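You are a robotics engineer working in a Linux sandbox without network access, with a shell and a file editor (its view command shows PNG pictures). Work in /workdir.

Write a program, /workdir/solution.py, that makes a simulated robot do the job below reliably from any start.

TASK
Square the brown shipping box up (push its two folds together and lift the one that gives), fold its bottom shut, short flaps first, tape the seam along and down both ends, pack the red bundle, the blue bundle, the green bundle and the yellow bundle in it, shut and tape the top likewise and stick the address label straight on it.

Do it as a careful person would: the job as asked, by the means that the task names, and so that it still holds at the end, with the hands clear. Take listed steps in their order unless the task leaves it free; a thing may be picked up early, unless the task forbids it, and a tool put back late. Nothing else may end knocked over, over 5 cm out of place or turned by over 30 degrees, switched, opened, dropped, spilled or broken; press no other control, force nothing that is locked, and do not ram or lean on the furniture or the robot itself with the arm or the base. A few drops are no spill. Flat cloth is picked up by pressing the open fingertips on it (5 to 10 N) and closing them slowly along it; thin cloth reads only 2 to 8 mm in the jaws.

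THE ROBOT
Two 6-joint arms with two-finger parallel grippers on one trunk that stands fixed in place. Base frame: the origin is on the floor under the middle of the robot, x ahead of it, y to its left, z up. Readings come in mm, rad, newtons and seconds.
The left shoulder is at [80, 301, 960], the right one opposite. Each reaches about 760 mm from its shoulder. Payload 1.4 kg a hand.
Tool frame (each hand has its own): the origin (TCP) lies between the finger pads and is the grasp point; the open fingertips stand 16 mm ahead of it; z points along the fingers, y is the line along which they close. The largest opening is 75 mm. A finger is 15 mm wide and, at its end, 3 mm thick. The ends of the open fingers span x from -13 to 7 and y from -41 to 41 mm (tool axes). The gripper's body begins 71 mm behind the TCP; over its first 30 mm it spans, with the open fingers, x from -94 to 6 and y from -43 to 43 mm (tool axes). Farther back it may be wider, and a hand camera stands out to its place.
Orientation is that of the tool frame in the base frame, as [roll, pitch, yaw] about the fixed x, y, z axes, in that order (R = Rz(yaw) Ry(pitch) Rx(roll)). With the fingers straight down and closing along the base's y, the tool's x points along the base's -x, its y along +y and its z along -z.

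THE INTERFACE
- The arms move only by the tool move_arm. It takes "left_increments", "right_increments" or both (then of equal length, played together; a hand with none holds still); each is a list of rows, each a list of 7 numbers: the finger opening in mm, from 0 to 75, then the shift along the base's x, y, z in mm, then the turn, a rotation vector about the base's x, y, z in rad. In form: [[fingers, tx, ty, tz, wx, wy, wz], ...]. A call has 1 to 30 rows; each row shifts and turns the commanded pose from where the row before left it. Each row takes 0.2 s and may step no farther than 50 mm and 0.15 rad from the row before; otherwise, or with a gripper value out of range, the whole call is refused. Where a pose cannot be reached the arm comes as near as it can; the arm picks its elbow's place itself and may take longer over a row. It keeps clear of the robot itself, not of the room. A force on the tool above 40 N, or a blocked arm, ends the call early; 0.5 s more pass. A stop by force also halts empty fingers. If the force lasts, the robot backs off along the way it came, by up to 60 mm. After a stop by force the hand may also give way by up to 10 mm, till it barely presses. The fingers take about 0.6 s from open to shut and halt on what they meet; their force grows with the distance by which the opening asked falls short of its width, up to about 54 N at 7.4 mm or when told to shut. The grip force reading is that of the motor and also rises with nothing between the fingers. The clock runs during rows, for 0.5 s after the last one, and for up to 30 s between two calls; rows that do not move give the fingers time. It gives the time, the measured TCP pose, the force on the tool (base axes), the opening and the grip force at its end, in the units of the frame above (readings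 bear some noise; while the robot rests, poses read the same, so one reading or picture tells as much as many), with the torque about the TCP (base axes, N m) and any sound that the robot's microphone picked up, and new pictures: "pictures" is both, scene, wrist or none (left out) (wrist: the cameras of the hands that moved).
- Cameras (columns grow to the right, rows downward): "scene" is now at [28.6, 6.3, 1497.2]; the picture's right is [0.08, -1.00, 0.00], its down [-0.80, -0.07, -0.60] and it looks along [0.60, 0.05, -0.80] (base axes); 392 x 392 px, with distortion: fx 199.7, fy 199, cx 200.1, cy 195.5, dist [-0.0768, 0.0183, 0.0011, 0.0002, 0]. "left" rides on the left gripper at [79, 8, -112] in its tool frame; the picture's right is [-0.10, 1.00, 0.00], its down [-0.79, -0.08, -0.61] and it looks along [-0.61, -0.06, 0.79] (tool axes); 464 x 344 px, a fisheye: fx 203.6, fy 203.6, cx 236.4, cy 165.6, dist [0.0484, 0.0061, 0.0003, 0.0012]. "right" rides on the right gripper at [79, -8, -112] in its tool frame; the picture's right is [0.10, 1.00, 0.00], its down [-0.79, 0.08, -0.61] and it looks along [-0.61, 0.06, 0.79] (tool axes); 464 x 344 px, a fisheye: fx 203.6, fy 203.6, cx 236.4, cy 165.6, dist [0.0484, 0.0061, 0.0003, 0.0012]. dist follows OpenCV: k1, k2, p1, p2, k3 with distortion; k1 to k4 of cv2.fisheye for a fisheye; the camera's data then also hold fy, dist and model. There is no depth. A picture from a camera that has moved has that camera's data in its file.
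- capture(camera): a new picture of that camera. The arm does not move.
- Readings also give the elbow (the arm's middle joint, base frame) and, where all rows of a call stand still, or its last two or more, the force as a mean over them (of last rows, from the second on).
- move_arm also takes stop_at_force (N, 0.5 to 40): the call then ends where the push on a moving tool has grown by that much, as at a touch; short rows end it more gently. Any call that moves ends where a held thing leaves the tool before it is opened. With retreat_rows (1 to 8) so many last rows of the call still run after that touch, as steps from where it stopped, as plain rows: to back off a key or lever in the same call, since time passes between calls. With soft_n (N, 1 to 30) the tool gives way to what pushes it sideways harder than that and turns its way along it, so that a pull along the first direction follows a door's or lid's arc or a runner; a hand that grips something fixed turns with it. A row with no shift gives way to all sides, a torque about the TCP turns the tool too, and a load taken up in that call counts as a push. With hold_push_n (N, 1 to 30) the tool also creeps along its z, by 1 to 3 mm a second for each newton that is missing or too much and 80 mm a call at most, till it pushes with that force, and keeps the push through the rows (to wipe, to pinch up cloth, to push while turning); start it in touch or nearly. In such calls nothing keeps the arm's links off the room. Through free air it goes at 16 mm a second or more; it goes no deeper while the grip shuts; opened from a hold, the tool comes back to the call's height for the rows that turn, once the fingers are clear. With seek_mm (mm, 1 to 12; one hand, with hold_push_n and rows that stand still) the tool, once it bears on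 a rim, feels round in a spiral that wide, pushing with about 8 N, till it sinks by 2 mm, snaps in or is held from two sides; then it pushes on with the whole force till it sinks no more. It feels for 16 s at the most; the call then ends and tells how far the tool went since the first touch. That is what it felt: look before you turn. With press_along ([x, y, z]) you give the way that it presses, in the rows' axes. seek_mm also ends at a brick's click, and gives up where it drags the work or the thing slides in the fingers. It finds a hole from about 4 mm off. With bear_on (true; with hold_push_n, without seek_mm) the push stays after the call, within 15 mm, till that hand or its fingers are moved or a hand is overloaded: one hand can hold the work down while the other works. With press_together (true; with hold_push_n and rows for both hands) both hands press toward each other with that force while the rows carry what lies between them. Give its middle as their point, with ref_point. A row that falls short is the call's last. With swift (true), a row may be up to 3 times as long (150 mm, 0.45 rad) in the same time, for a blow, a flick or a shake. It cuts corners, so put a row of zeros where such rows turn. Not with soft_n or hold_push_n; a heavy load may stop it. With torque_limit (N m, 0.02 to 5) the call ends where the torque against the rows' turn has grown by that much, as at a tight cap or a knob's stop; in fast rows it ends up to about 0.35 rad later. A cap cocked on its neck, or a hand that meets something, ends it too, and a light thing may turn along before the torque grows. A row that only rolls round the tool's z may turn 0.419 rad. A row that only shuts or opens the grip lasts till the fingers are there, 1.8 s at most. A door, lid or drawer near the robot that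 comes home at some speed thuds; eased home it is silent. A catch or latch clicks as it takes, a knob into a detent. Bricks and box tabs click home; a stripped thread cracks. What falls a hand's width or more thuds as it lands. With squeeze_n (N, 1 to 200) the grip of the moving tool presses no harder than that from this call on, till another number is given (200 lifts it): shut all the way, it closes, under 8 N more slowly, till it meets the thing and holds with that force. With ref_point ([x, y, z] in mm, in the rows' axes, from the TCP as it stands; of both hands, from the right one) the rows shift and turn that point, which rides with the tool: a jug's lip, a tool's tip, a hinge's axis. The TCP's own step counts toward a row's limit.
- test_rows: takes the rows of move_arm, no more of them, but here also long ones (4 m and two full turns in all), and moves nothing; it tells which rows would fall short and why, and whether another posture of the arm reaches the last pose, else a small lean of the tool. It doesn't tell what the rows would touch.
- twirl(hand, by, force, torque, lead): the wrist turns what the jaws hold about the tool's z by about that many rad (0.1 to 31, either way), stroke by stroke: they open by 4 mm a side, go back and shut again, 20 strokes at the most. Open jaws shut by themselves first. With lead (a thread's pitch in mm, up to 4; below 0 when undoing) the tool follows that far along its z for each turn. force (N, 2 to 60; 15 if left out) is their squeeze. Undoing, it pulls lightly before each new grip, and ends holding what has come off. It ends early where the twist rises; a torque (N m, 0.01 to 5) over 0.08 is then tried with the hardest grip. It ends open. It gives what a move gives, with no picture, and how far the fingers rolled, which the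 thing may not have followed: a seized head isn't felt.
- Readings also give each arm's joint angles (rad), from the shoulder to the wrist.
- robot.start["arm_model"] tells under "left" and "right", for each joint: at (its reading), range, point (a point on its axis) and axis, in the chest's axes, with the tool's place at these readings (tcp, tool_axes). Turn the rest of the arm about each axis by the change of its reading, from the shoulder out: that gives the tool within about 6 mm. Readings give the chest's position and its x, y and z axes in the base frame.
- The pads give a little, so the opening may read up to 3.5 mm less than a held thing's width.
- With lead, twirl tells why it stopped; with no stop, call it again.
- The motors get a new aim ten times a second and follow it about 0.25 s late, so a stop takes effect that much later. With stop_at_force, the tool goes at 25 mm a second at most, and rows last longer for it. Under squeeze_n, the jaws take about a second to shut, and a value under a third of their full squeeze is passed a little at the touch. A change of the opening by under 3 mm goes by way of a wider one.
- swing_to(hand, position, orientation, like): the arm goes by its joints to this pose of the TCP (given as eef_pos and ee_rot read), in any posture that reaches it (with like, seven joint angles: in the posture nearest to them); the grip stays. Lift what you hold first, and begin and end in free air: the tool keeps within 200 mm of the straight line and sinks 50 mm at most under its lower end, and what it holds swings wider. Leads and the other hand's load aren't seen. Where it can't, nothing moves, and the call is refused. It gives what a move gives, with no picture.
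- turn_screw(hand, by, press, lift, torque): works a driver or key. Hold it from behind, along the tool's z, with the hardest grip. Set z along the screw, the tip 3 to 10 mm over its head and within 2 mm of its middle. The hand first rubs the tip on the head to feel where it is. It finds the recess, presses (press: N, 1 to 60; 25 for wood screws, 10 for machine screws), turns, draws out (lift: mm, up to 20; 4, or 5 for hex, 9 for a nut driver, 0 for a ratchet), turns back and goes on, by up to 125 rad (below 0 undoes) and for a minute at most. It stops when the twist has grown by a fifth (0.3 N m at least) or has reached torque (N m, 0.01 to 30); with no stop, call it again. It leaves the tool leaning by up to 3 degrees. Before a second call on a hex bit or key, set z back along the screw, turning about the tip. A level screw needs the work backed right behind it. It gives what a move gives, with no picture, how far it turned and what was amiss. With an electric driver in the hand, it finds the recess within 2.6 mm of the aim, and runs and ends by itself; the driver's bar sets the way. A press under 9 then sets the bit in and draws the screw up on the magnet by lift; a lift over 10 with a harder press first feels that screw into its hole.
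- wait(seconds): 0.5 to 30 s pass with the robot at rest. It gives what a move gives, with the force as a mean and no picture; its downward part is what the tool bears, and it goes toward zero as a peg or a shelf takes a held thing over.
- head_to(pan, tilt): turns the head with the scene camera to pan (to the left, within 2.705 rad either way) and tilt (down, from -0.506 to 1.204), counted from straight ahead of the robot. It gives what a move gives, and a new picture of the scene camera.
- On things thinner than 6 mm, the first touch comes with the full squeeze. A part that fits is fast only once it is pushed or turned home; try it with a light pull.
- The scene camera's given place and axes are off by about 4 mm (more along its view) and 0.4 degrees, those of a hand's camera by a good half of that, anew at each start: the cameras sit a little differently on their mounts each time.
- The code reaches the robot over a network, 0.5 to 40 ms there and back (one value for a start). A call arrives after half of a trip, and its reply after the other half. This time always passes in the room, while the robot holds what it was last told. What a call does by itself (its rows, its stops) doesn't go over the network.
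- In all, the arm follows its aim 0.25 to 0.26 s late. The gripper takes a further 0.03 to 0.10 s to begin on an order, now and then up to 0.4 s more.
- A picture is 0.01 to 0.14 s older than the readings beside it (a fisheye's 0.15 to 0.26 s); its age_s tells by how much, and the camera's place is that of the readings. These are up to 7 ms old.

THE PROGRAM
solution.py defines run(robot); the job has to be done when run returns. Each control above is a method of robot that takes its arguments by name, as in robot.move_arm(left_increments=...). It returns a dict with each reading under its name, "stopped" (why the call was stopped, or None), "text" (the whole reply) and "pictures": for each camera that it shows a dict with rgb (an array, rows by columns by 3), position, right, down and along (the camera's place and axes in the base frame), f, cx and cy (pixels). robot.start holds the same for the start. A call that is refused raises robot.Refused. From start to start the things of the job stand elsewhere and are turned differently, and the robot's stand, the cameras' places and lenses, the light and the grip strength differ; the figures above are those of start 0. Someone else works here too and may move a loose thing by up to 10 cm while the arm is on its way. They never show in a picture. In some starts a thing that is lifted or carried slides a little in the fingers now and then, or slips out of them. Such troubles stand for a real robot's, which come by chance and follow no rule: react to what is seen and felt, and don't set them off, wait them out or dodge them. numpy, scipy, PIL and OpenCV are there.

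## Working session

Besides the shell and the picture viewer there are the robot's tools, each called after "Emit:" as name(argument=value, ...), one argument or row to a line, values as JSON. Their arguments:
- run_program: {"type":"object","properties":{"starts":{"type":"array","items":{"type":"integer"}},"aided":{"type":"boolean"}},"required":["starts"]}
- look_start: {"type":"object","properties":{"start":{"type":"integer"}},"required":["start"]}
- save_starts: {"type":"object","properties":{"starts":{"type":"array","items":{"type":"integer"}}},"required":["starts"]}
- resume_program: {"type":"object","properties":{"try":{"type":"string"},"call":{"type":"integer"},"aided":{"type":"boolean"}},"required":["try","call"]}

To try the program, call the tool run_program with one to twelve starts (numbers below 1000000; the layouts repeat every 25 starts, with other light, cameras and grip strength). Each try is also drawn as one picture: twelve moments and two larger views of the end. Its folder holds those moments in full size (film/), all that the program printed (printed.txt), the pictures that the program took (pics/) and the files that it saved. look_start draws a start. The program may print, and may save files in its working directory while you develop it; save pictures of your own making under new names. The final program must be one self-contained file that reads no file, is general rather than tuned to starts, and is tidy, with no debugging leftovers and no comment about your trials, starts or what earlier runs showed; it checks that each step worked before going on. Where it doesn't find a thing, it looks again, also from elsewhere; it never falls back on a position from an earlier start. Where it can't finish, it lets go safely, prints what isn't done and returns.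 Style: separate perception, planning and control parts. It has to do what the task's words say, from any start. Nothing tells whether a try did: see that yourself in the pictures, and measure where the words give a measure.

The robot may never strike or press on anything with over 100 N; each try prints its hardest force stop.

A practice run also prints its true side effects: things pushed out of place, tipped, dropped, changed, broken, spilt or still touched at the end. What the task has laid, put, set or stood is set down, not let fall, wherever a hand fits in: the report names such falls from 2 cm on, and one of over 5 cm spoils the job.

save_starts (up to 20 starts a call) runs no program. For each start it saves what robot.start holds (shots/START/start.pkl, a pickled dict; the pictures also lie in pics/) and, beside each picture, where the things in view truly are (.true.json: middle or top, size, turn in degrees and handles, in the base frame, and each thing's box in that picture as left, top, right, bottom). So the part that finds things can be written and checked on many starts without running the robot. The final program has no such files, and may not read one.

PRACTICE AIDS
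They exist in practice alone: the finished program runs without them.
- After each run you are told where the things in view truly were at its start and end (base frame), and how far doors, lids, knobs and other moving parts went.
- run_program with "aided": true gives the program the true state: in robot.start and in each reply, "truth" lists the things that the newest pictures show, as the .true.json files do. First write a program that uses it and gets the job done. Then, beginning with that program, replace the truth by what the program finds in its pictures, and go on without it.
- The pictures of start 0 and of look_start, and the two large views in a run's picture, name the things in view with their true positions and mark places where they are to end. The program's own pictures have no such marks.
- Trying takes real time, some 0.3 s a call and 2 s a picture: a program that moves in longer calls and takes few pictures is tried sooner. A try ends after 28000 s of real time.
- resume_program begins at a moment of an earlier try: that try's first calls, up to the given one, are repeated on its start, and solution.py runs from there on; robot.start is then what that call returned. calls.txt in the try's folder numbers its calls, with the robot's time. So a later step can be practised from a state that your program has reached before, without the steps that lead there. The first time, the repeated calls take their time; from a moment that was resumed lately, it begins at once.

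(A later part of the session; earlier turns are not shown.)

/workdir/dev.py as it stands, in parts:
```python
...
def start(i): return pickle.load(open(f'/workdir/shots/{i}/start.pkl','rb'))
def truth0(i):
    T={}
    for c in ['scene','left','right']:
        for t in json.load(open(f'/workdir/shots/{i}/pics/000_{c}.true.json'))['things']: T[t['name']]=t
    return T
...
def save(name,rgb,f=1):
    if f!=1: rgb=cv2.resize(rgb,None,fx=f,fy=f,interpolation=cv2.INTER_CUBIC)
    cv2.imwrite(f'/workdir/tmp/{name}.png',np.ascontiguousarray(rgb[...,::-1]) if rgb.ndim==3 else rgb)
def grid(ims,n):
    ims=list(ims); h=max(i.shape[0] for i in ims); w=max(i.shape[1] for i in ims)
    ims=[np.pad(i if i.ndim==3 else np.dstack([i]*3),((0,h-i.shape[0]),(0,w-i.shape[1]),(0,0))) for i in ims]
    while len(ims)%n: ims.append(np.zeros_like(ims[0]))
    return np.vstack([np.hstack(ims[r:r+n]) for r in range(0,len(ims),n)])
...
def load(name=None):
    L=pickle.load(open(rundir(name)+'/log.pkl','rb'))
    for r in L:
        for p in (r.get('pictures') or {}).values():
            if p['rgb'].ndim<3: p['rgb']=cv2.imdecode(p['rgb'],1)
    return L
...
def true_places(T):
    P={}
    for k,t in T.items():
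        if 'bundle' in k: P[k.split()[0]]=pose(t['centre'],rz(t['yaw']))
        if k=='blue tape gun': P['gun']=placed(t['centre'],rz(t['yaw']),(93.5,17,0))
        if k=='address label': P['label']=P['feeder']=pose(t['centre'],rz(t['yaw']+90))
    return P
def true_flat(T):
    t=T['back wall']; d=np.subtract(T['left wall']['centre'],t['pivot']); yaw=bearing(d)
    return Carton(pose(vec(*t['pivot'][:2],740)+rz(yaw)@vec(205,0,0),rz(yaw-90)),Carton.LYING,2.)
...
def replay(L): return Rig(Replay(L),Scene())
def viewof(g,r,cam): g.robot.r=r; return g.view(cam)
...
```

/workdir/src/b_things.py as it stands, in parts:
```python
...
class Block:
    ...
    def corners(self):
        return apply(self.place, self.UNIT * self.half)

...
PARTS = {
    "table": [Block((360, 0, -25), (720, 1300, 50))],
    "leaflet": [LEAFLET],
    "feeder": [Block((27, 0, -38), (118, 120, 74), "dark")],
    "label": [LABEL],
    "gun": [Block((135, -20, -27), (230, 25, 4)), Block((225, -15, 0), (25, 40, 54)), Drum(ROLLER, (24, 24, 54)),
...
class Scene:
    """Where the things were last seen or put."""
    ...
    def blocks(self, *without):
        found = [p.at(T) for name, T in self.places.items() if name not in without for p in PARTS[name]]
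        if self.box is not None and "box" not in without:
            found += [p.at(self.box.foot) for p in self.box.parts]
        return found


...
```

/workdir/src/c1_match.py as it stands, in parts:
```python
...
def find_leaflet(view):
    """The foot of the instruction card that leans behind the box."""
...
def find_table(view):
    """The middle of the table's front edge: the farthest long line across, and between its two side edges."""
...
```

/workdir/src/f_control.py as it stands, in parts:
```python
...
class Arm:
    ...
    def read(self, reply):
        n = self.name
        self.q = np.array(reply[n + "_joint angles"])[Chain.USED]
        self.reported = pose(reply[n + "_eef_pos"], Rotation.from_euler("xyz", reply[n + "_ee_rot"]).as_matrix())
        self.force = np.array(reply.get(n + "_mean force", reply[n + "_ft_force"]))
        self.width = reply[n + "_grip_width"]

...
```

```bash
cd /workdir && cat src/d_planning.py src/f_control.py
```

```text
# ============================================================================
# Planning: reach, clearance and routes
# ============================================================================
class Trouble(Exception):
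    """A step can't be done or didn't work."""


ROOMY = 25.0                        # more clearance than this is of no further use, mm
MM_PER_RAD = 160.0                  # makes a joint's slack comparable to a clearance


def clearance(points, radii, blocks):
    """The least distance between balls (last axis) and blocks."""
    least = np.full(points.shape[:-2], 3 * ROOMY)
    low, high = points.reshape(-1, 3).min(0) - 100, points.reshape(-1, 3).max(0) + 100
    for block in blocks:
        corners = block.corners()
        if (corners.max(0) > low).all() and (corners.min(0) < high).all():
            least = np.minimum(least, (block.distance(points) - radii).min(-1))
    return least


def arm_clearance(arm, track, blocks, width=None, held=None):
    """How far the arm stays from the blocks, the robot's body and itself, at each posture of the track."""
    points, radii = arm.outline(track, width, held)
    hand = points[:, len(LIMB_RADII):]
    upper_arm = np.array([cdist(h, p[:6]).min() for h, p in zip(hand, points)]) - LIMB_RADII[0]
    return np.minimum(upper_arm, clearance(points[:, 3:], radii[3:], blocks + BODY))


def arms_apart(arm, track, other, other_track):
    (a, ra), (b, rb) = arm.outline(track), other.outline(other_track)
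    b = np.broadcast_to(b, (len(a),) + b.shape[1:])
    return np.array([(cdist(p, q) - ra[:, None] - rb).min() for p, q in zip(a, b)]) - 10


class Sweep:
    """Tool poses that an arm has to reach without touching the blocks."""

    def __init__(self, arm, poses, width, blocks=(), held=(), allow=0.0):
        self.arm, self.width, self.blocks, self.held, self.allow = arm, width, list(blocks), held, allow
        self.track = arm.solve(np.array(poses))

    def reach(self):
        return MM_PER_RAD * self.arm.chain.slack(self.track).min()

    def room(self):
        return self.allow + arm_clearance(self.arm, self.track, self.blocks, self.width, self.held).min()


def choose(options, what, least=3.0):
    """Of options (plan, cost, sweeps), the plan with the most reach and room to spare for its cost."""
    ranked = [(min(ROOMY, *(s.reach() for s in sweeps)), cost, plan, sweeps) for plan, cost, sweeps in options]
    best, merit = None, -np.inf
    for spare, cost, plan, sweeps in sorted(ranked, key=lambda r: r[1] - r[0]):
        for sweep in sweeps:
            if spare >= least and spare - cost > merit:
                spare = min(spare, sweep.room())
        if spare >= least and spare - cost > merit:
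            best, merit = plan, spare - cost
    if best is None:
        raise Trouble(f"there is no room or reach to {what}")
    return best


def joint_track(arm, postures):
    """Straight through postures in joint space, in steps that fit a row."""
    track = [postures[0]]
    for a, b in zip(postures, postures[1:]):
        way = arm.pose_at(np.linspace(a, b, 9))
        far, turn = 8 * np.max([gap(A, B) for A, B in zip(way, way[1:])], axis=0)
        track += list(np.linspace(a, b, 1 + max(1, math.ceil(max(far / 44, turn / 0.13))))[1:])
    return np.array(track)


def detours(arm, start, end):
    """Lists of via postures, the shortest first."""
    A, B = arm.pose_at(start), arm.pose_at(end)
    yield []
    for back, up in ((40, 0), (0, 50), (50, 50), (90, 20), (30, 110), (80, 130), (30, 200)):
        a, b = (arm.nearest(shifted(T, EZ * up - back * T[:3, 2])) for T in (A, B))
        yield from ([a], [b], [a, b])
    random = np.random.default_rng(0)
    for spread in np.linspace(0.15, 0.9, 250):
        a, b = (arm.nearest(shifted(T, (EZ * random.random() - T[:3, 2] * random.random()) * 90)) for T in (A, B))
        s = random.uniform(0.2, 0.8)
        middle = (1 - s) * a + s * b + spread * (random.normal(size=6) * 0.7 + (0, -0.5, -0.2, 0, 0, 0))
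        yield [a, np.clip(middle, arm.chain.lo + 0.1, arm.chain.hi - 0.1), b]


def easing(arm, track, room):
    """By how much a track beats the clearance that it should gain on leaving its ends."""
    way = np.r_[0, np.cumsum(np.linalg.norm(np.diff(arm.pose_at(track)[:, :3, 3], axis=0), axis=1))]
    wanted = np.minimum(ROOMY, np.minimum(min(room[0], 15) + 0.12 * way, min(room[-1], 15) + 0.12 * (way[-1] - way)))
    return (room - wanted).min() + 3


def route(arm, start, end, blocks, other=None, other_posture=None):
    """A joint track that keeps clear of the blocks and the other arm, or None."""
    for vias in detours(arm, start, end):
        track = joint_track(arm, [start, *vias, end])
        for probe in (track, resampled(track, 3 * len(track))):
            if easing(arm, probe, arm_clearance(arm, probe, blocks)) < 0:
                break
        else:
            if other is None or easing(arm, track, arms_apart(arm, track, other, other_posture[None])) >= 0:
                return track
    return None


def resampled(track, count):
    s = np.linspace(0, len(track) - 1, count)
    return np.column_stack([np.interp(s, np.arange(len(track)), joint) for joint in track.T])


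def routes(arms, ends, blocks):
    """Stages ({arm: track}) that take the arms to their end postures: together if they can, else in turn."""
    if len(ends) == 2:
        tracks = {arm: route(arm, arm.aimed, end, blocks) for arm, end in ends.items()}
        if all(t is not None for t in tracks.values()):
            count = max(len(t) for t in tracks.values())
            (a, ta), (b, tb) = ((arm, resampled(t, count)) for arm, t in tracks.items())
            apart = arms_apart(a, ta, b, tb)
            if apart.min() >= min(ROOMY, apart[0] - 3, apart[-1] - 3):
                return [{a: ta, b: tb}]
    for first, second in (arms, arms[::-1]):
        stages = []
        for arm, other, posture in ((first, second, second.aimed), (second, first, ends.get(first, first.aimed))):
            if arm in ends:
                stages.append({arm: route(arm, arm.aimed, ends[arm], blocks, other, posture)})
                if stages[-1][arm] is None:
                    break
        else:
            return stages
    raise Trouble("there is no free way for the " + " and the ".join(a.name for a in ends) + " arm")


# ============================================================================
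# Control
# ============================================================================
HANDS = ("left", "right")
OPEN, SHUT = 75.0, 0.0
EASE = np.zeros(3)                  # no push


class Arm:
    """One arm: its calibrated kinematics, its readings and what it was last told."""
    FLEX = np.radians([0, 0.055, 0.02, 0.45, 0, 0])      # unsensed bending, rad per N m
    PLAY = np.radians([0, 0, 0, 0, 0.3, 0.45])           # play that a load takes up
    LAG = vec(5, 7, 10, 10, 11, 10) / 1000               # how far friction lets a joint trail,
    LOAD_LAG = vec(1.5, 1.5, 1.5, 6, 6, 6) / 1000        # and by how much more for each N m
    DROOP = vec(0, 2, 5, 0, 0, 0) / 1000
    STIFFNESS = vec(80, 80, 80, 10, 10, 10)              # N m per rad

    def __init__(self, name, model, reply):
        self.name = name
        self.side = 1 if name == "left" else -1
        self.chain = Chain(model, np.array(reply["chest position"]))
        self.offsets, self.shift, self.mount = np.zeros(6), np.zeros(3), np.eye(4)
        self.held, self.load = [], None     # parts in the tool frame; their middle and weight
        self.push = self.pushing = EASE     # force to exert, in base axes, and how far it has been built up
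        self.push_point = TIP
        self.trim = np.zeros(6)
        self.read(reply)
        self.grip = min(self.width, OPEN)
        self.rebase()

    def read(self, reply):
        n = self.name
        self.q = np.array(reply[n + "_joint angles"])[Chain.USED]
        self.reported = pose(reply[n + "_eef_pos"], Rotation.from_euler("xyz", reply[n + "_ee_rot"]).as_matrix())
        self.force = np.array(reply.get(n + "_mean force", reply[n + "_ft_force"]))
        self.width = reply[n + "_grip_width"]

    def rebase(self):
        """Take the arm's aim to be where it now stands."""
        self.aimed, self.trend = self.q.copy(), np.zeros(6)
        self.told = self.chain.forward(self.q + self.yielding(self.q))[0]

    def torques(self, q, own=True):
        T, points, axes = self.chain.forward(q)
        weights = [((T @ (*self.load[0], 1))[..., :3], self.load[1], 6)] if self.load else []
        if own:
            weights += [((T @ (-40, 0, -110, 1))[..., :3], 8.8, 6), (points[..., 4, :], 3.9, 4),
                        (points[..., 3, :], 5.9, 3), (points[..., 2, :], 12.8, 2)]
        torque = np.zeros(np.shape(q))
        for place, newtons, joints in weights:
            lever = (place[..., None, :] - points) / 1000
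            torque += newtons * (lever[..., 0] * axes[..., 1] - lever[..., 1] * axes[..., 0]) * (np.arange(6) < joints)
        return torque

    def sag(self, q):
        torque = self.torques(q)
        return self.FLEX * torque + self.PLAY * np.tanh(torque / 0.1)

    def yielding(self, q):
        """How far beyond q the motors have to aim in order to rest at q."""
        T, points, axes = self.chain.forward(q)
        pushing = np.cross(axes, apply(T, self.push_point) - points) @ self.pushing / 1000
        bearing_up = pushing - self.torques(q, own=False)
        friction = (self.LAG + self.LOAD_LAG * np.abs(pushing - self.torques(q))) * self.trend
        return self.trim - self.DROOP + friction + bearing_up / self.STIFFNESS

    def pose_at(self, q):
        return pose(self.shift) @ self.chain.forward(q + self.offsets + self.sag(q))[0]

    @property
    def pose(self):
        return self.pose_at(self.q)

    @property
    def goal(self):
        return self.pose_at(self.aimed)

    def solve(self, T):
        """Joint readings that put the true tool at T; out of range if there are none."""
        q = self.chain.inverse(pose(-self.shift) @ T) - self.offsets
        return q - self.sag(q)

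    def nearest(self, T):
        return np.clip(self.solve(T), self.chain.lo + 0.03, self.chain.hi - 0.03)

    def outline(self, track, width=None, held=None):
        """Middles and radii of balls that outline the arm, the hand and what it holds, for each posture."""
        T, points, axes = self.chain.forward(track + self.offsets + self.sag(track))
        local = np.vstack([hand_outline(round(self.width if width is None else width)),
                           *(p.filling() for p in (self.held if held is None else held))])
        middles = np.concatenate([limb_outline(points, axes, self.chain.sense), apply(T, local)], -2)
        return middles + self.shift, np.r_[LIMB_RADII, np.zeros(len(local))]

    def row(self, q, push=None):
        """The next row of a move, so that the joints come to rest at q."""
        if push is not None:
            self.push = push
        self.trend = np.clip(self.trend + (q - self.aimed) / 0.006, -1, 1)
        self.trim = self.trim * math.exp(-np.abs(q - self.aimed).max() / 0.5)
        self.aimed = q
        change = self.push - self.pushing
        self.pushing = self.pushing + change * min(1, 3.0 / max(np.linalg.norm(change), 0.1))
        ahead = np.clip(q + self.yielding(q), self.chain.lo, self.chain.hi)
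        T, before = self.chain.forward(ahead)[0], self.told
        far, turn = gap(before, T)
        self.told = T = blend(before, T, min(1, 49 / max(far, 1), 0.147 / max(turn, 0.01)))
        return [float(v) for v in (self.grip, *(T[:3, 3] - before[:3, 3]), *rotvec(T[:3, :3] @ before[:3, :3].T))]


class Rig:
    """Both arms and the cameras, in true (calibrated) coordinates."""

    def __init__(self, robot, scene):
        self.robot, self.scene = robot, scene
        self.arms = {h: Arm(h, robot.start["arm_model"][h], robot.start) for h in HANDS}
        self.left, self.right = self.arms["left"], self.arms["right"]
        self.head_mount = np.eye(4)
        self.reply, self.heard = robot.start, ""

    def note(self, reply):
        self.heard += str(reply.get("heard") or "")
        if "left_eef_pos" in reply:
            self.reply = reply
            for arm in self.arms.values():
                arm.read(reply)
        return reply

    def view(self, camera):
        view = View(self.note(self.robot.capture(camera=camera))["pictures"][camera], camera)
        if camera == "scene":
            view.pose = view.nominal @ self.head_mount
        else:
            arm = self.arms[camera]
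            view.q, view.nominal = arm.q + arm.sag(arm.q), inv(arm.reported) @ view.pose
            view.pose = arm.pose @ view.nominal @ arm.mount
        for arm in self.arms.values():
            view.hide(*arm.outline(arm.q, held=()))
        return view

    def play(self, tracks, rest=0, **options):
        """Run tracks ({arm: [(joints, push), ...]}) together."""
        count = max(len(t) for t in tracks.values()) + rest
        for first in range(0, count, 30):
            steps = range(first, min(first + 30, count))
            rows = {a.name + "_increments": [a.row(*t[min(i, len(t) - 1)]) for i in steps] for a, t in tracks.items()}
            reply = self.note(self.robot.move_arm(**rows, **options))
            for arm in tracks:
                if reply["stopped"] or arm.name + " hand out of reach" in reply["text"]:
                    arm.rebase()
            if reply["stopped"]:
                raise Trouble(f"the robot stopped a move ({reply['stopped']})")

    def move(self, paths, step=30.0, **options):
        """Straight lines through {arm: stop or stops}, by step mm a row. A stop is a pose or (pose, push)."""
        stops = {a: [(a.goal, a.push)] for a in paths}
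        for arm, path in paths.items():
            for stop in path if isinstance(path, list) else [path]:
                stops[arm].append(stop if isinstance(stop, tuple) else (stop, stops[arm][-1][1]))
        tracks = {a: [] for a in paths}
        for k in range(1, max(len(p) for p in stops.values())):
            legs = {a: (*p[min(k - 1, len(p) - 1)], *p[min(k, len(p) - 1)]) for a, p in stops.items()}
            far, turn, harder = np.max([(*gap(A, B), np.linalg.norm(b - a)) for A, a, B, b in legs.values()], axis=0)
            count = max(1, math.ceil(max(far / step, turn / min(0.12, step / 200), harder / 3)))
            for arm, (A, push_a, B, push_b) in legs.items():
                for s in np.arange(1, count + 1) / count:
                    q = arm.solve(blend(A, B, s))
                    if arm.chain.slack(q) < -0.1:
                        raise Trouble(f"the {arm.name} arm can't reach {B[:3, 3].round()}")
                    tracks[arm].append((np.clip(q, arm.chain.lo, arm.chain.hi), (1 - s) * push_a + s * push_b))
        self.play(tracks, **options)

    def travel(self, goals, without=()):
        """Go to tool poses ({arm: pose}) by a way that touches nothing."""
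        ends = {arm: arm.solve(T) for arm, T in goals.items()}
        for arm, q in ends.items():
            if arm.chain.slack(q) < -0.05:
                raise Trouble(f"the {arm.name} arm can't reach {goals[arm][:3, 3].round()}")
        for stage in routes((self.left, self.right), ends, self.scene.blocks(*without)):
            self.play({arm: list(zip(track[1:])) for arm, track in stage.items()})

    def jaws(self, widths, rows=3, **options):
        for arm, width in widths.items():
            arm.grip = float(width)
        self.play({a: [(a.aimed,)] * rows for a in widths}, **options)

    def press(self, pushes, rest=1):
        """Change the pushes ({arm: force}) on the spot."""
        self.move({arm: (arm.goal, push) for arm, push in pushes.items()}, rest=rest)

    def wait(self, seconds):
        self.note(self.robot.wait(seconds=seconds))

    def settle(self, *arms, within=2.0, rounds=2):
        """In free air: take out what the arms still lie off their goals."""
        for _ in range(rounds):
            off = [a for a in arms if max(np.multiply(gap(a.pose, a.goal), (1, 120))) > within]
            if not off:
                return
            for arm in off:
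                arm.trim = arm.trim + 0.8 * (arm.aimed - arm.q)
            self.play({a: [(a.aimed,)] for a in off})
```

```bash
cd /workdir && cat exp/harness.py dev.py mk.py dry.py out.sh show.py; cat tmp/cal.py; cat exp/c1.py
```

```text
# ---- development harness (never part of the final program) ----
import pickle, sys, traceback, base64, time as _time
np.set_printoptions(precision=1, suppress=True, linewidth=170)
class Proxy:
    def __init__(s,robot):
        s._r=robot; s.start=dict(robot.start); s.start.setdefault('arm_model',MODEL); s.Refused=robot.Refused; s.log=[]; s.truth={}; s.n=N0; s.rig=None; s.job=None; s._keep(robot.start,'start',{})
    def _keep(s,r,name,kw):
        s.seen={}
        for t in r.get('truth',[]) or []: s.seen[t['name'].replace('brown shipping box','').strip() or 'box']=t
        s.truth.update(s.seen); s.log.append(dict(r,call=name,kw=kw,n=s.n,real=_time.time()))
    def state(s):
        if s.rig is None: return None
        st={h:{k:v for k,v in a.__dict__.items() if k!='chain'} for h,a in s.rig.arms.items()}; st['head']=s.rig.head_mount; st['scene']=s.rig.scene.__dict__
        if s.job is not None: st['eyes']={k:v for k,v in s.job.eyes.__dict__.items() if k not in('rig','scene')}
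        st['job']={k:v for k,v in s.job.__dict__.items() if k not in('rig','left','right','robot','scene','eyes','plan','arms')} if s.job is not None else {}
        return pickle.dumps(_plain(st))
    def mark(s):
        if 'state' not in s.log[-1]: s.log[-1]['state']=s.state()
    def __getattr__(s,name):
        f=getattr(s._r,name)
        def g(**kw):
            s.mark(); s.n+=1
            r=f(**kw); s._keep(r,name,kw)
            if r.get('stopped'): print(f'  [{s.n}] STOP',r['stopped'])
            for l in r['text'].split('\n'):
                if not l.startswith(('left_','right_','time','chest','head','left joints allow','right joints allow','pictures','truth','camera')) and l.strip() and name!='capture': print(f'  [{s.n}] !',l[:200])
            return r
        return g
def _plain(x):
    if isinstance(x,dict): return {k:_plain(v) for k,v in x.items()}
    if isinstance(x,(list,tuple)): return type(x)(_plain(v) for v in x)
    if type(x).__name__ in globals() and hasattr(x,'__dict__'): return {'__class':type(x).__name__,**_plain(x.__dict__)}
    return x
def _rich(x):
    if isinstance(x,dict):
        d={k:_rich(v) for k,v in x.items() if k!='__class'}
        if '__class' not in x: return d
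        c=globals()[x['__class']]; o=c.__new__(c); o.__dict__.update(d); return o
    if isinstance(x,(list,tuple)): return type(x)(_rich(v) for v in x)
    return x
CAL={0:dict(left=([-.49,-.55,.11,1.71,-.85,-5.49],[8.5,-3.8,1.5]),right=([.06,-.25,.41,-.21,.59,2.06],[-1,.6,2.5])),
     2:dict(left=([-.47,-.08,-.59,-3.37,-.81,-1.26],[-14.7,0,6.9]),right=([.18,-.34,0,-3.26,1.57,-1.94],[-12.7,3.7,6.2])),
     6:dict(left=([.17,-.42,.82,1.95,.43,-.94],[13.6,.2,3.6]),right=([-.17,-.12,-.74,1.98,-.4,-.58],[7.8,2,2.5]))}
def devrig(P,cal=None,job=None):
    g=job.rig if job else Rig(P,Scene()); P.rig=g; P.job=job
    if cal is not None:
        for h,a in g.arms.items(): a.offsets=np.radians(CAL[cal][h][0]); a.shift=vec(*CAL[cal][h][1])
    if STATE:
        st=_rich(pickle.loads(base64.b64decode(STATE)))
        for h,a in g.arms.items(): a.__dict__.update(st[h])
        g.head_mount=st['head']; g.scene.__dict__.update(st.get('scene',{}))
        if job: job.__dict__.update(st['job']); job.eyes.__dict__.update(st.get('eyes',{}))
    return g
def snap(tag='',*cams):
    P=PROXY; seen={}
    for c in cams or ('scene',):
        P.capture(camera=c); P.log[-1]['tag']=tag; seen.update(P.seen)
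    out=[]
    for k,t in sorted(seen.items()):
        if 'now' in t: out.append(''.join(w[0] for w in k.replace('back','k').split())+'=%.0f'%t['now'])
        elif k=='box': out.append(f"box{t['centre']} yaw{t['yaw']} tilt{t['tilt']}")
    print(f'[{P.n}] t={P.rig.reply["time"]} {tag}:',' '.join(out))
def true_blocks(T=None):
    T=T or PROXY.truth; out={'table':Block(pose((650,0,720)),(900,1500,40))}
    for k,t in T.items():
        if 'bundle' in k or k=='label feeder': out[k]=Block(pose(t['centre'],rz(t['yaw'])),t['size'])
        elif 'flap' in k:
            d=unit(np.subtract(t['centre'],t['pivot'])); out[k]=Block(pose(t['centre'],aim(d,t['axis'])),(164 if k[0] in 'lr' else 234,4,86))
        elif 'wall' in k:
            d=unit(np.subtract(t['centre'],t['pivot'])); out[k]=Block(pose(t['centre'],aim(d,t['axis'])),(101,4,170 if k[0] in 'lr' else 240))
        elif k=='blue tape gun' and t['centre'][2]<775:
            G=pose(t['handles'][0],rz(t['yaw'])); out['roll']=Block(G@pose((129,27,0)),(100,100,58)); out['handle']=Block(G,(122,22,32))
    return out
def near(limit=6):
    for h,a in PROXY.rig.arms.items():
        loc=hand_outline(round(a.width)); pts=apply(a.pose,loc)
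        o=[f'{k}:{d.min():.0f}@{loc[d.argmin()].round()}' for k,b in true_blocks().items() for d in [b.distance(pts)] if d.min()<limit]
        if o: print('   near',h,*o)
def where(tag=''):
    g=PROXY.rig
    print(f'[{PROXY.n}] {tag}',*[f"| {h[0]} {a.pose[:3,3]} e{a.pose[:3,3]-a.goal[:3,3]} r{rotvec(a.pose[:3,:3]@a.goal[:3,:3].T)*57.3} F{a.force} w{a.width}" for h,a in g.arms.items()])
_row=Arm.row
def _marked(a,*q): PROXY.mark(); return _row(a,*q)
Arm.row=_marked
def run(robot):
    global PROXY
    P=PROXY=Proxy(robot); old=sys.stdout; sys.stdout=open('out.txt','w',buffering=1); t0=_time.time()
    try: main(P)
    except BaseException: traceback.print_exc(file=sys.stdout)
    finally:
        P.mark(); print('END call',P.n,'real',round(_time.time()-t0),'cpu',round(_time.process_time()))
        for r in P.log:
            r['pictures']={c:dict(p,rgb=cv2.imencode('.jpg',p['rgb'],[1,96,cv2.IMWRITE_JPEG_SAMPLING_FACTOR,cv2.IMWRITE_JPEG_SAMPLING_FACTOR_444])[1]) for c,p in (r.get('pictures') or {}).items()}
        pickle.dump(P.log,open('log.pkl','wb')); sys.stdout=old
def boxpose():
    T=PROXY.truth; f=vec(*T['box']['centre']); k=vec(*T['back wall']['centre'])
    return (f+k)/2, wrap(T['box']['yaw'],180)
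ROL=vec(235,-30,0)
def gun(c,s,a,h,th):
    u=-s*math.cos(rad(th))-EZ*math.sin(rad(th)); v=-s*math.sin(rad(th))+EZ*math.cos(rad(th))
    return placed(c+s*a+EZ*h,np.column_stack([u,v,np.cross(u,v)]),ROL)
def gunpose(P):
    t=P.truth['blue tape gun']; print('   gun',{k:t[k] for k in('centre','yaw','tilt','handles','foot_top_z')})
def tell(name):
    t=PROXY.seen.get(name) or dict(PROXY.truth[name],stale=1); print('   ',name,*[f'{k}={t[k]}' for k in('centre','size','yaw','tilt','foot_top_z','stale') if k in t])
import sys, pickle, json, glob, os
exec(open('/workdir/src/a_geom.py').read())
np.set_printoptions(precision=2, suppress=True, linewidth=170)
def start(i): return pickle.load(open(f'/workdir/shots/{i}/start.pkl','rb'))
def truth0(i):
    T={}
    for c in ['scene','left','right']:
        for t in json.load(open(f'/workdir/shots/{i}/pics/000_{c}.true.json'))['things']: T[t['name']]=t
    return T
def chains(i=0):
    s=start(i); return {h:Chain(s['arm_model'][h],np.array(s['chest position'])) for h in('left','right')}
def save(name,rgb,f=1):
    if f!=1: rgb=cv2.resize(rgb,None,fx=f,fy=f,interpolation=cv2.INTER_CUBIC)
    cv2.imwrite(f'/workdir/tmp/{name}.png',np.ascontiguousarray(rgb[...,::-1]) if rgb.ndim==3 else rgb)
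def grid(ims,n):
    ims=list(ims); h=max(i.shape[0] for i in ims); w=max(i.shape[1] for i in ims)
    ims=[np.pad(i if i.ndim==3 else np.dstack([i]*3),((0,h-i.shape[0]),(0,w-i.shape[1]),(0,0))) for i in ims]
    while len(ims)%n: ims.append(np.zeros_like(ims[0]))
    return np.vstack([np.hstack(ims[r:r+n]) for r in range(0,len(ims),n)])
def ortho(v,x0,x1,y0,y1,z,res=1.0,step=50):
    X,Y=np.meshgrid(np.arange(x1,x0,-res),np.arange(y1,y0,-res),indexing='ij')
    im=v.sample(np.dstack([X,Y,X*0+z])).copy(); o=im.copy()
    for x in range(int(np.ceil(x0/step))*step,int(x1),step):
        r=int((x1-x)/res); cv2.line(o,(0,r),(im.shape[1],r),(0,255,255))
    for y in range(int(np.ceil(y0/step))*step,int(y1),step):
        c=int((y1-y)/res); cv2.line(o,(c,0),(c,im.shape[0]),(0,255,255))
    im=cv2.addWeighted(im,.8,o,.2,0)
    for x in range(int(np.ceil(x0/step))*step,int(x1),step): cv2.putText(im,str(x),(2,int((x1-x)/res)+4),0,.35,(255,255,0))
    for y in range(int(np.ceil(y0/step))*step,int(y1),step): cv2.putText(im,str(y),(int((y1-y)/res)-14,10),0,.35,(255,255,0))
    return im
for _f in sorted(glob.glob('/workdir/src/*.py'))[1:]: exec(compile(open(_f).read(),_f,'exec'))
def rundir(name=None): return sorted(glob.glob(f'/workdir/runs/{name or ""}*'))[-1]
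def load(name=None):
    L=pickle.load(open(rundir(name)+'/log.pkl','rb'))
    for r in L:
        for p in (r.get('pictures') or {}).values():
            if p['rgb'].ndim<3: p['rgb']=cv2.imdecode(p['rgb'],1)
    return L
def arms(i=0):
    s=start(i); return [Arm(h,s['arm_model'][h],s) for h in HANDS]
def truths(L):
    T={}
    for r in L:
        for t in r.get('truth') or []: T[t['name'].replace('brown shipping box','').strip() or 'box']=t
    return T
def true_places(T):
    P={}
    for k,t in T.items():
        if 'bundle' in k: P[k.split()[0]]=pose(t['centre'],rz(t['yaw']))
        if k=='blue tape gun': P['gun']=placed(t['centre'],rz(t['yaw']),(93.5,17,0))
        if k=='address label': P['label']=P['feeder']=pose(t['centre'],rz(t['yaw']+90))
    return P
def true_flat(T):
    t=T['back wall']; d=np.subtract(T['left wall']['centre'],t['pivot']); yaw=bearing(d)
    return Carton(pose(vec(*t['pivot'][:2],740)+rz(yaw)@vec(205,0,0),rz(yaw-90)),Carton.LYING,2.)
class Replay:
    def __init__(s,L): s.start=dict(L[0]); s.start.setdefault('arm_model',start(0)['arm_model']); s.r=None
    def capture(s,camera): return s.r
def replay(L): return Rig(Replay(L),Scene())
def viewof(g,r,cam): g.robot.r=r; return g.view(cam)
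def off(A,B,per=360): return np.r_[(A-B)[:2,3],wrap(bearing(A[:3,0])-bearing(B[:3,0]),per)].round(1)
# usage: mk.py exp/file.py [try call]   -> builds solution.py (dev build)
import sys,glob,pickle,base64
src=''.join(open(f).read() for f in sorted(glob.glob('/workdir/src/*.py')))
st,n0='',0
if len(sys.argv)>2:
    d=sorted(glob.glob(f'/workdir/runs/{sys.argv[2]}*'))[0]; n0=int(sys.argv[3])
    st=base64.b64encode([r for r in pickle.load(open(d+'/log.pkl','rb')) if r['n']==n0][0]['state']).decode()
s=src+open('/workdir/exp/model.py').read()+f'N0={n0}\nSTATE={st!r}\n'+open('/workdir/exp/harness.py').read()+open(sys.argv[1]).read()
compile(s,'solution.py','exec'); open('/workdir/solution.py','w').write(s)
# kinematic dry run of solution.py: dry.py START | dry.py TRY CALL
exec(open('/workdir/dev.py').read())
import runpy
if len(sys.argv)>2:
    L=load(sys.argv[1]); L=[r for r in L if r['n']<=int(sys.argv[2])]; s=dict([r for r in L if 'left_eef_pos' in r][-1]); s['truth']=list({t['name']:t for r in L for t in r.get('truth') or []}.values()); s['pictures']=start(0)['pictures']
else: s=start(int(sys.argv[1])); s['truth']=list(truth0(int(sys.argv[1])).values())
class Fake:
    Refused=RuntimeError
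    def __init__(f): f.start=s; f.r=dict(s); f.C=chains(); f.q={h:np.array(s[h+'_joint angles'])[Chain.USED] for h in HANDS}; f.T={h:f.C[h].forward(f.q[h])[0] for h in HANDS}; f.m={h:f.q[h].copy() for h in HANDS}
    def capture(f,camera): return dict(f.r,pictures={camera:s['pictures'][camera]})
    def wait(f,**k): return dict(f.r,pictures={})
    def head_to(f,**k): return f.capture('scene')
    def move_arm(f,**k):
        for h in HANDS:
            for r in k.get(h+'_increments',[]):
                f.T[h]=pose(f.T[h][:3,3]+r[1:4],rot(r[4:])@f.T[h][:3,:3]); f.q[h]=f.C[h].inverse(f.T[h]); f.r[h+'_grip_width']=r[0]
                f.m[h]=np.clip(f.m[h],f.q[h]-Arm.LAG,f.q[h]+Arm.LAG)
            T=f.C[h].forward(f.m[h])[0]; f.r[h+'_eef_pos']=list(T[:3,3]); f.r[h+'_ee_rot']=list(Rotation.from_matrix(T[:3,:3]).as_euler('xyz')); f.r[h+'_joint angles']=list(np.insert(f.m[h],2,0))
        f.r['text']=''; f.r['stopped']=None
        return dict(f.r,pictures={})
os.makedirs('/workdir/tmp/dry',exist_ok=True); os.chdir('/workdir/tmp/dry'); runpy.run_path('/workdir/solution.py')['run'](Fake())
o=open('out.txt').read(); print(o[o.index('Traceback'):][-900:] if 'Traceback' in o else 'dry ok '+o.split('\n')[-2])
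cd /workdir; rm -f tmp/a.png; d=$(ls -d runs/$1* | tail -1); echo $d; sed 's/  */ /g; s/\[ /[/g; s/ \]/]/g' $d/out.txt
# usage: show.py [run] [cols] [scale] [call numbers...]  -> tmp/a.png, montage of tagged pictures
exec(open('/workdir/dev.py').read())
a=sys.argv[1:]+['']*3; L=load(a[0] if a[0] not in('','-') else None); sel=[int(x) for x in a[3:] if x]; ims=[]
for r in L:
    if (r['n'] in sel) if sel else 'tag' in r:
        for c,p in r['pictures'].items():
            if c=='scene':
                v=View(p); u=v.project(vec(450,0,850)); k=p['f']*.58
                im=cv2.warpAffine(p['rgb'],np.float32([[k/232,0,u[0]-k],[0,k/232,u[1]-k*172/232]]),(464,344),flags=cv2.INTER_CUBIC|cv2.WARP_INVERSE_MAP)
            else: im=p['rgb'][::-1,::-1].copy()
            cv2.putText(im,f"{r['n']} {r.get('tag','')}",(4,14),0,.5,(255,255,0)); ims.append(im)
save('a',grid(ims,int(a[1] or 3)),float(a[2] or 1))
exec(open('/workdir/dev.py').read())
import time; ims=[]; out={}
for i in (0,1,3,5,7,8,9):
    L=load(f'037_start{i}'); T=truths(L); g=replay(L); v=viewof(g,[r for r in L if r.get('tag')=='scene'][0],'scene'); t0=time.time()
    tab=find_table(v); leaf=find_leaflet(v); t1=time.time()
    flat=Carton(pose((480,40,TABLE)),Carton.LYING,2.)
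    s=Sighting(v,lambda:flat.parts,likely_places(v,flat.parts,flat.foot,(380,560),range(-45,46,5))[0]); t2=time.time()
    V=[v]+[viewof(g,r,h) for r in L if r.get('tag')=='cal' for h in HANDS]
    c=Calibration(g.arms,V,s.place,leaf); t3=time.time(); B,C=c.things(c.values); out[i]=(c.values,tab,B,C)
    print(i,'table',tab[:2,3],round(bearing(tab[:3,0])),'leaf',C[:2,3],c.values[3:7],'box',off(s.place,true_flat(T).foot),round(s.match,2),'->',off(B,true_flat(T).foot),'t',np.diff([t0,t1,t2,t3]))
    for h in HANDS: r=c.result(h); print('    ',np.degrees(r[:6]),r[6:9].round(1),r[9:12].round(1))
    print('    ',np.array(c.agreement),c.result('scene')*[1,1,1,57,57,57])
    im=v.rgb.copy()
    for b in (PARTS['table'][0].at(tab),LEAFLET.at(C)):
        k=b.corners()[[1,3,7,5] if b.half[0] else [0,1,3,2]]
        for u in v.project(along([k[[j,j-1]] for j in range(4)],20)[0]): cv2.circle(im,tuple(u.round().astype(int)),0,(255,0,0),-1)
    ims.append(im[50:290])
save('a',grid(ims,3)); pickle.dump(out,open('tmp/cal.pkl','wb'))
def main(P):
    g=devrig(P); L,R=g.left,g.right; A=(L,R)
    g.scene.places={'table':pose((200,0,825)),'leaflet':pose((620,50,740))}
    g.travel({a:pose((200,560*a.side,1000),rz(50*a.side)@DOWN) for a in A})
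    g.note(P.head_to(pan=0,tilt=.99)); P.log[-1]['tag']='scene'
    t=vec(*P.truth['left wall']['centre'])+(90,-115,10)
    S=dict(A=(450,250,1000,45),B=(250,250,1000,-90),C=(250,-50,1000,0),D=(450,400,920,0),E=(250,250,1000,90),F=(250,100,1000,-90))
    def look(a,x,y,z,roll,t): p=vec(x,y*a.side,z); return placed(p,aim(t-p,-EZ)@rz(roll*a.side)@ry(18),(79,0,-112))
    for l,r in zip('DAEFCB','FCBDAE'):
        try: g.travel({L:look(L,*S[l],t),R:look(R,*S[r],t)})
        except Trouble as e: print(l,r,e); continue
        g.play({a:[(a.aimed,)] for a in A},pictures='wrist'); P.log[-1]['tag']='cal'; where()
    g.travel({L:pose((360,400,930),rz(18)@ry(-50)@DOWN),R:pose((290,-380,940),rz(-15)@ry(-45)@DOWN)}); g.play({a:[(a.aimed,)] for a in A},pictures='both'); P.log[-1]['tag']='things'
```

```bash
cd /workdir && git add -A src exp *.py *.md *.sh >/dev/null 2>&1; git commit -qm "state before writing the job" ; python3 - <<'E'
exec(open('/workdir/dev.py').read())
ims=[]
for i in (0,1,3,5,7,8):
    L=load(f'037_start{i}')
    r=[r for r in L if r.get('tag')=='scene'][0]
    ims.append(cv2.resize(r['pictures']['scene']['rgb'][60:290],None,fx=1.6,fy=1.6,interpolation=cv2.INTER_CUBIC))
save('a',grid(ims,2))
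E
cat exp/e7.py exp/e11.py exp/e13.py
```

```text
def main(P):
    g=devrig(P,6); L,R=g.left,g.right
    X=440; W=75
    RL=rx(-40)@DOWN; RR=rx(13)@DOWN
    def right(al,inward=0):
        r=170
        return placed((X,-60-r*math.cos(rad(al))+inward-4*math.sin(rad(al)),735+r*math.sin(rad(al))-np.interp(al,[14,40],[0,8])),RR,(0,-W/2,16))
    L.grip=0; R.grip=W; R.push_point=vec(0,-W/2,8)
    g.swing({L:placed((X,195,800),RL,TIP),R:shifted(right(2,-10),(0,0,70))})
    g.move({L:placed((X,192,750),RL,TIP),R:shifted(right(2,-10),(0,0,8))},15,rest=1); g.settle(L,R)
    g.move({L:placed((X,190,739),RL,TIP),R:right(2,-10)},10); where()
    g.move({L:placed((X,182,739),RL,TIP),R:right(2)},5); where()
    for F in (16,22,28,33):
        L.push=vec(0,-F,-2); R.push=vec(0,F,0); g.jaws({L:0,R:W},rows=7); where(F)
        g.move({R:right(14)},6); where(); snap(str(F),'left','right')
        if P.truth['back wall']['now']<172 or P.truth['left wall']['now']>8: break
        g.move({R:right(2)},10)
    else: return
    a0=14; L.push=vec(0,-2,-1); R.push=vec(0,2,0); g.jaws({L:0,R:W},rows=4)
    for a1 in (40,65,90,105,120):
        if a1==90: RL=rx(-52)@DOWN
        g.move({L:placed((X,182,739),RL,TIP),R:[right(a) for a in np.linspace(a0,a1,8)[1:]]},15,rest=2); a0=a1; where(); snap(str(a1),'scene','right')
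    g.note(P.wait(seconds=5)); where()
    for a1 in (100,80,60,40,20):
        R.push=vec(0,0,0); g.move({R:[shifted(right(a),(0,0,10)) for a in np.linspace(a0,a1,8)[1:]]},20,rest=2); a0=a1; where(); snap(str(a1),'scene')
def main(P):
    g=devrig(P,6); L,R=g.left,g.right
    X=455; W=75
    RR=ry(-30)@rx(13)@DOWN
    def right(al,up=0):
        r=170
        return placed((X,-64-r*math.cos(rad(al)),727+up+r*math.sin(rad(al))),RR,(0,-W/2,16))
    R.push=vec(0,1,-3); L.push=vec(0,0,0)
    g.move({R:right(100)},10)
    g.move({L:[shifted(L.goal,(-10,40,50)),shifted(L.goal,(-190,150,130))]},20); snap('out')
    a0=100
    for top in (135,155):
        R.push=vec(0,1,-1)
        g.move({R:[right(a) for a in np.linspace(a0,top,8)[1:]]},12,rest=2); where(); snap(str(top))
        R.push=vec(0,0,0)
        g.move({R:[right(a,u) for a,u in zip(np.linspace(top,85,12)[1:],[6,12,12,12,12,12,12,14,18,26,40])]},10,rest=2); snap('released')
        a0=P.truth['left wall']['now']
        if a0>85: break
        g.move({R:[right(a0-8,40),right(a0-8,10),right(a0)]},12)
def main(P):
    g=devrig(P,6); L,R=g.left,g.right; A=(L,R); psi=rad(40)
    def hand(a,B,out=0):
        z=vec(math.sin(psi),-a.side*math.cos(psi),0)
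        return B@placed((0,a.side*(124+out),0),ry(24)@aim(z,-EX),(6,0,16))
    B0=pose((475,89,829),rz(-5))
    def box(ph):
        s=ph/90; h=89*math.cos(rad(ph))+137*math.sin(rad(ph))+(8 if 0<ph<90 else 0)
        return pose((475-45*s,89-89*s,740+h),rz(-5+5*s)@ry(ph))
    for a in A: a.grip=60; a.push_point=vec(6,0,16); a.push=vec(0,0,0)
    g.move({R:shifted(R.goal,(-60,-150,30))})
    g.swing({a:shifted(hand(a,B0,40),(0,0,40)) for a in A}); g.move({a:hand(a,B0,15) for a in A}); g.settle(L,R); near()
    g.move({a:hand(a,B0,0) for a in A},6)
    for a in A: a.push=vec(0,-6*a.side,0)
    g.jaws({L:60,R:60}); where(); snap('squeeze','scene','left'); near()
    for p0,p1 in((0,45),(45,90)):
        g.move({a:[hand(a,box(p)) for p in np.linspace(p0,p1,7)[1:]] for a in A},15,rest=2); where(); snap(str(p1))
    for a in A: a.push=vec(0,0,0)
    g.jaws({L:60,R:60}); B=box(90)
    g.move({a:[hand(a,B,30),shifted(hand(a,B,50),(-30,0,30))] for a in A},15); snap('free'); near()bash: git: command not found
```

View /workdir/tmp/a.png

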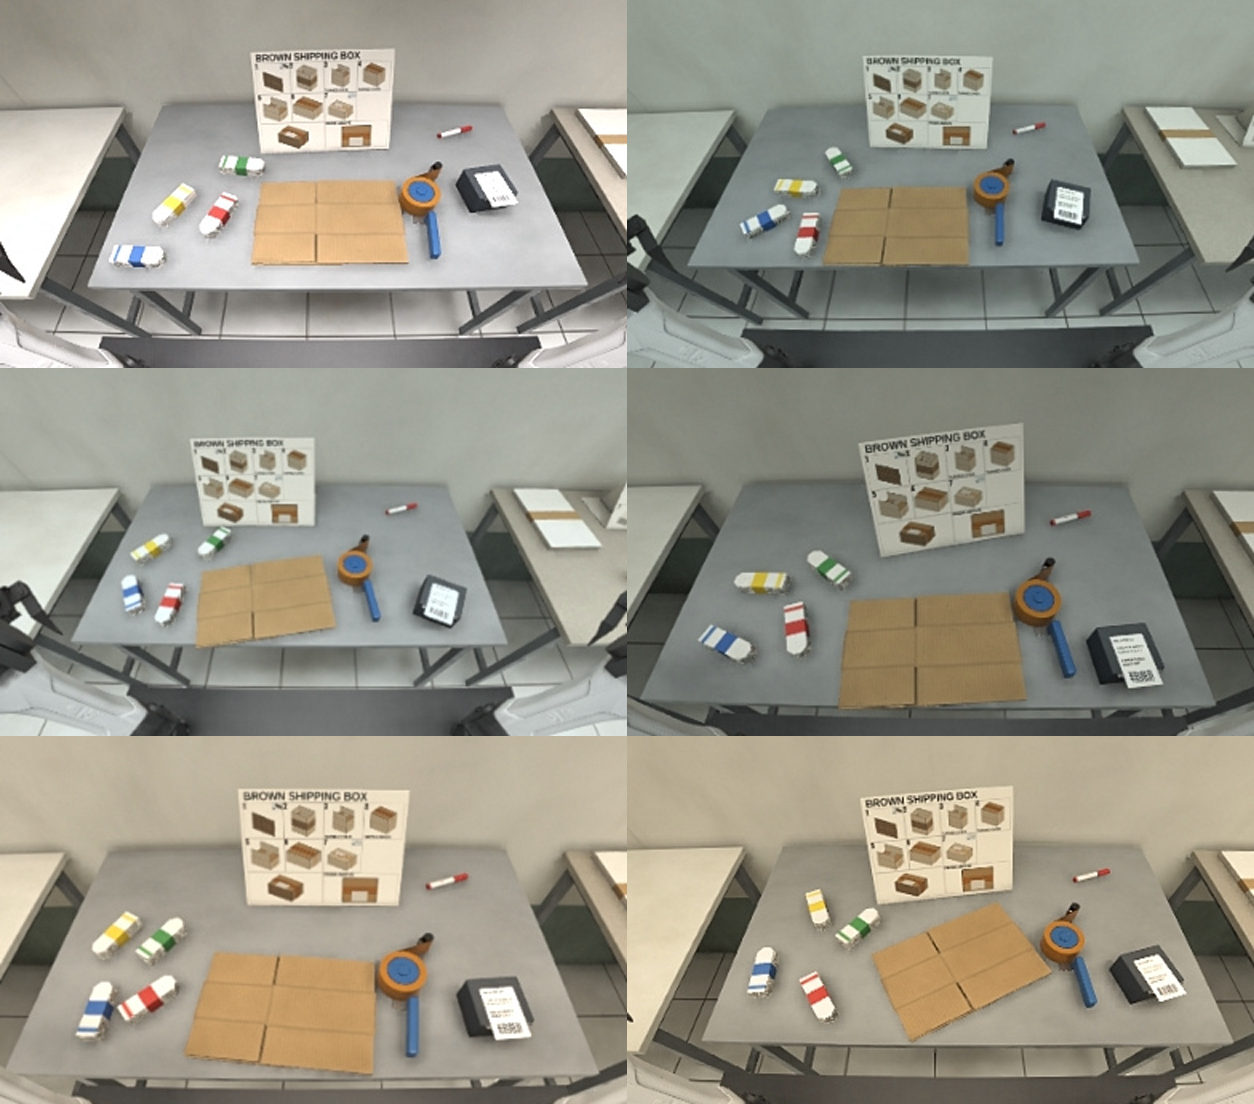

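```bash
cd /workdir && mkdir -p bak && cp -r src bak/src_a && cat >> dev.py <<'E'
def layout(i):
    """Scene of saved start i from the truth (table and leaflet from cache)."""
    T={k.replace('brown shipping box','').strip() or 'box':t for k,t in truth0(i).items()}
    S=Scene(); S.places.update(true_places(T)); S.box=true_flat(T); f=f'/workdir/tmp/lay{i}.pkl'
    if not os.path.exists(f):
        g=replay([start(i)]); v=viewof(g,start(i),'scene'); pickle.dump((find_table(v),find_leaflet(v)),open(f,'wb'))
    S.places['table'],S.places['leaflet']=pickle.load(open(f,'rb')); return S
RGB=dict(brown=(190,150,100),white=(255,255,255),red=(220,0,0),blue=(0,80,220),green=(0,160,0),yellow=(220,200,0),orange=(230,120,0),dark=(50,50,50))
def topview(S,tag='',k=.3,extra=(),dots=()):
    im=np.full((int(850*k),int(1400*k),3),90,np.uint8)
    px=lambda p:np.c_[(750-p[:,1])*k,(950-p[:,0])*k].round().astype(np.int32)
    for b in S.blocks()+list(extra):
        h=cv2.convexHull(px(b.corners()))
        if b.colour or b.half[1]>600: cv2.fillConvexPoly(im,h,RGB.get(b.colour,(160,160,160)))
        if b.colour in(None,'brown'): cv2.polylines(im,[h],True,(0,0,0))
    for x in range(200,900,100):
        for y in range(-600,701,100): cv2.circle(im,tuple(px(np.array([[x,y]]))[0]),1 if y else 2,(0,255,255),-1)
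    for s in(1,-1):
        for r in(480,640): cv2.circle(im,tuple(px(np.array([[60,300*s]]))[0]),int(r*k),(120,120,200))
    for d in dots:
        for u in px(d): cv2.circle(im,tuple(u),0,(255,0,255),-1)
    cv2.putText(im,str(tag),(4,14),0,.5,(255,255,0)); return im
E
python3 - <<'E'
exec(open('/workdir/dev.py').read())
ims=[]
for i in range(15):
    try:
        S=layout(i); ims.append(topview(S,i)); print(i,S.places['table'][:2,3],S.places['leaflet'][:2,3],S.box.foot[:2,3].round(),round(S.box.yaw),[k for k in PARTS if k not in S.places])
    except Exception as e: print(i,repr(e))
save('a',grid(ims,3))
E
```

```text
0 [ 308.15 -211.99] [790. -10.] [510. -25.] 0 []
1 [ 217.87 -100.  ] [820.  70.] [497. 140.] -1 []
2 KeyError('left wall')
3 [204.16 -96.  ] [750. 220.] [463. 175.] 9 []
4 [232.  48.] [820.  30.] [493.  76.] 2 []
5 [208.45  52.  ] [660. -15.] [350.  42.] 3 []
6 [ 262. -216.] [770. -15.] [460. -25.] 0 []
7 [211.  56.] [675.   0.] [372.  84.] -5 []
8 KeyError('back wall')
9 [ 311.25 -199.99] [795. 120.] [495.  62.] 16 []
10 [265.42  48.  ] [755.  25.] [461.  71.] -1 []
11 [ 262. -172.] [750. -65.] [460. -75.] 0 []
12 [265. -48.] [775. -15.] [471. -13.] 26 ['gun']
13 [260.01 116.  ] [660. 100.] [484. 109.] 4 []
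14 [274. 112.] [725. 120.] [538. 118.] 17 []
```

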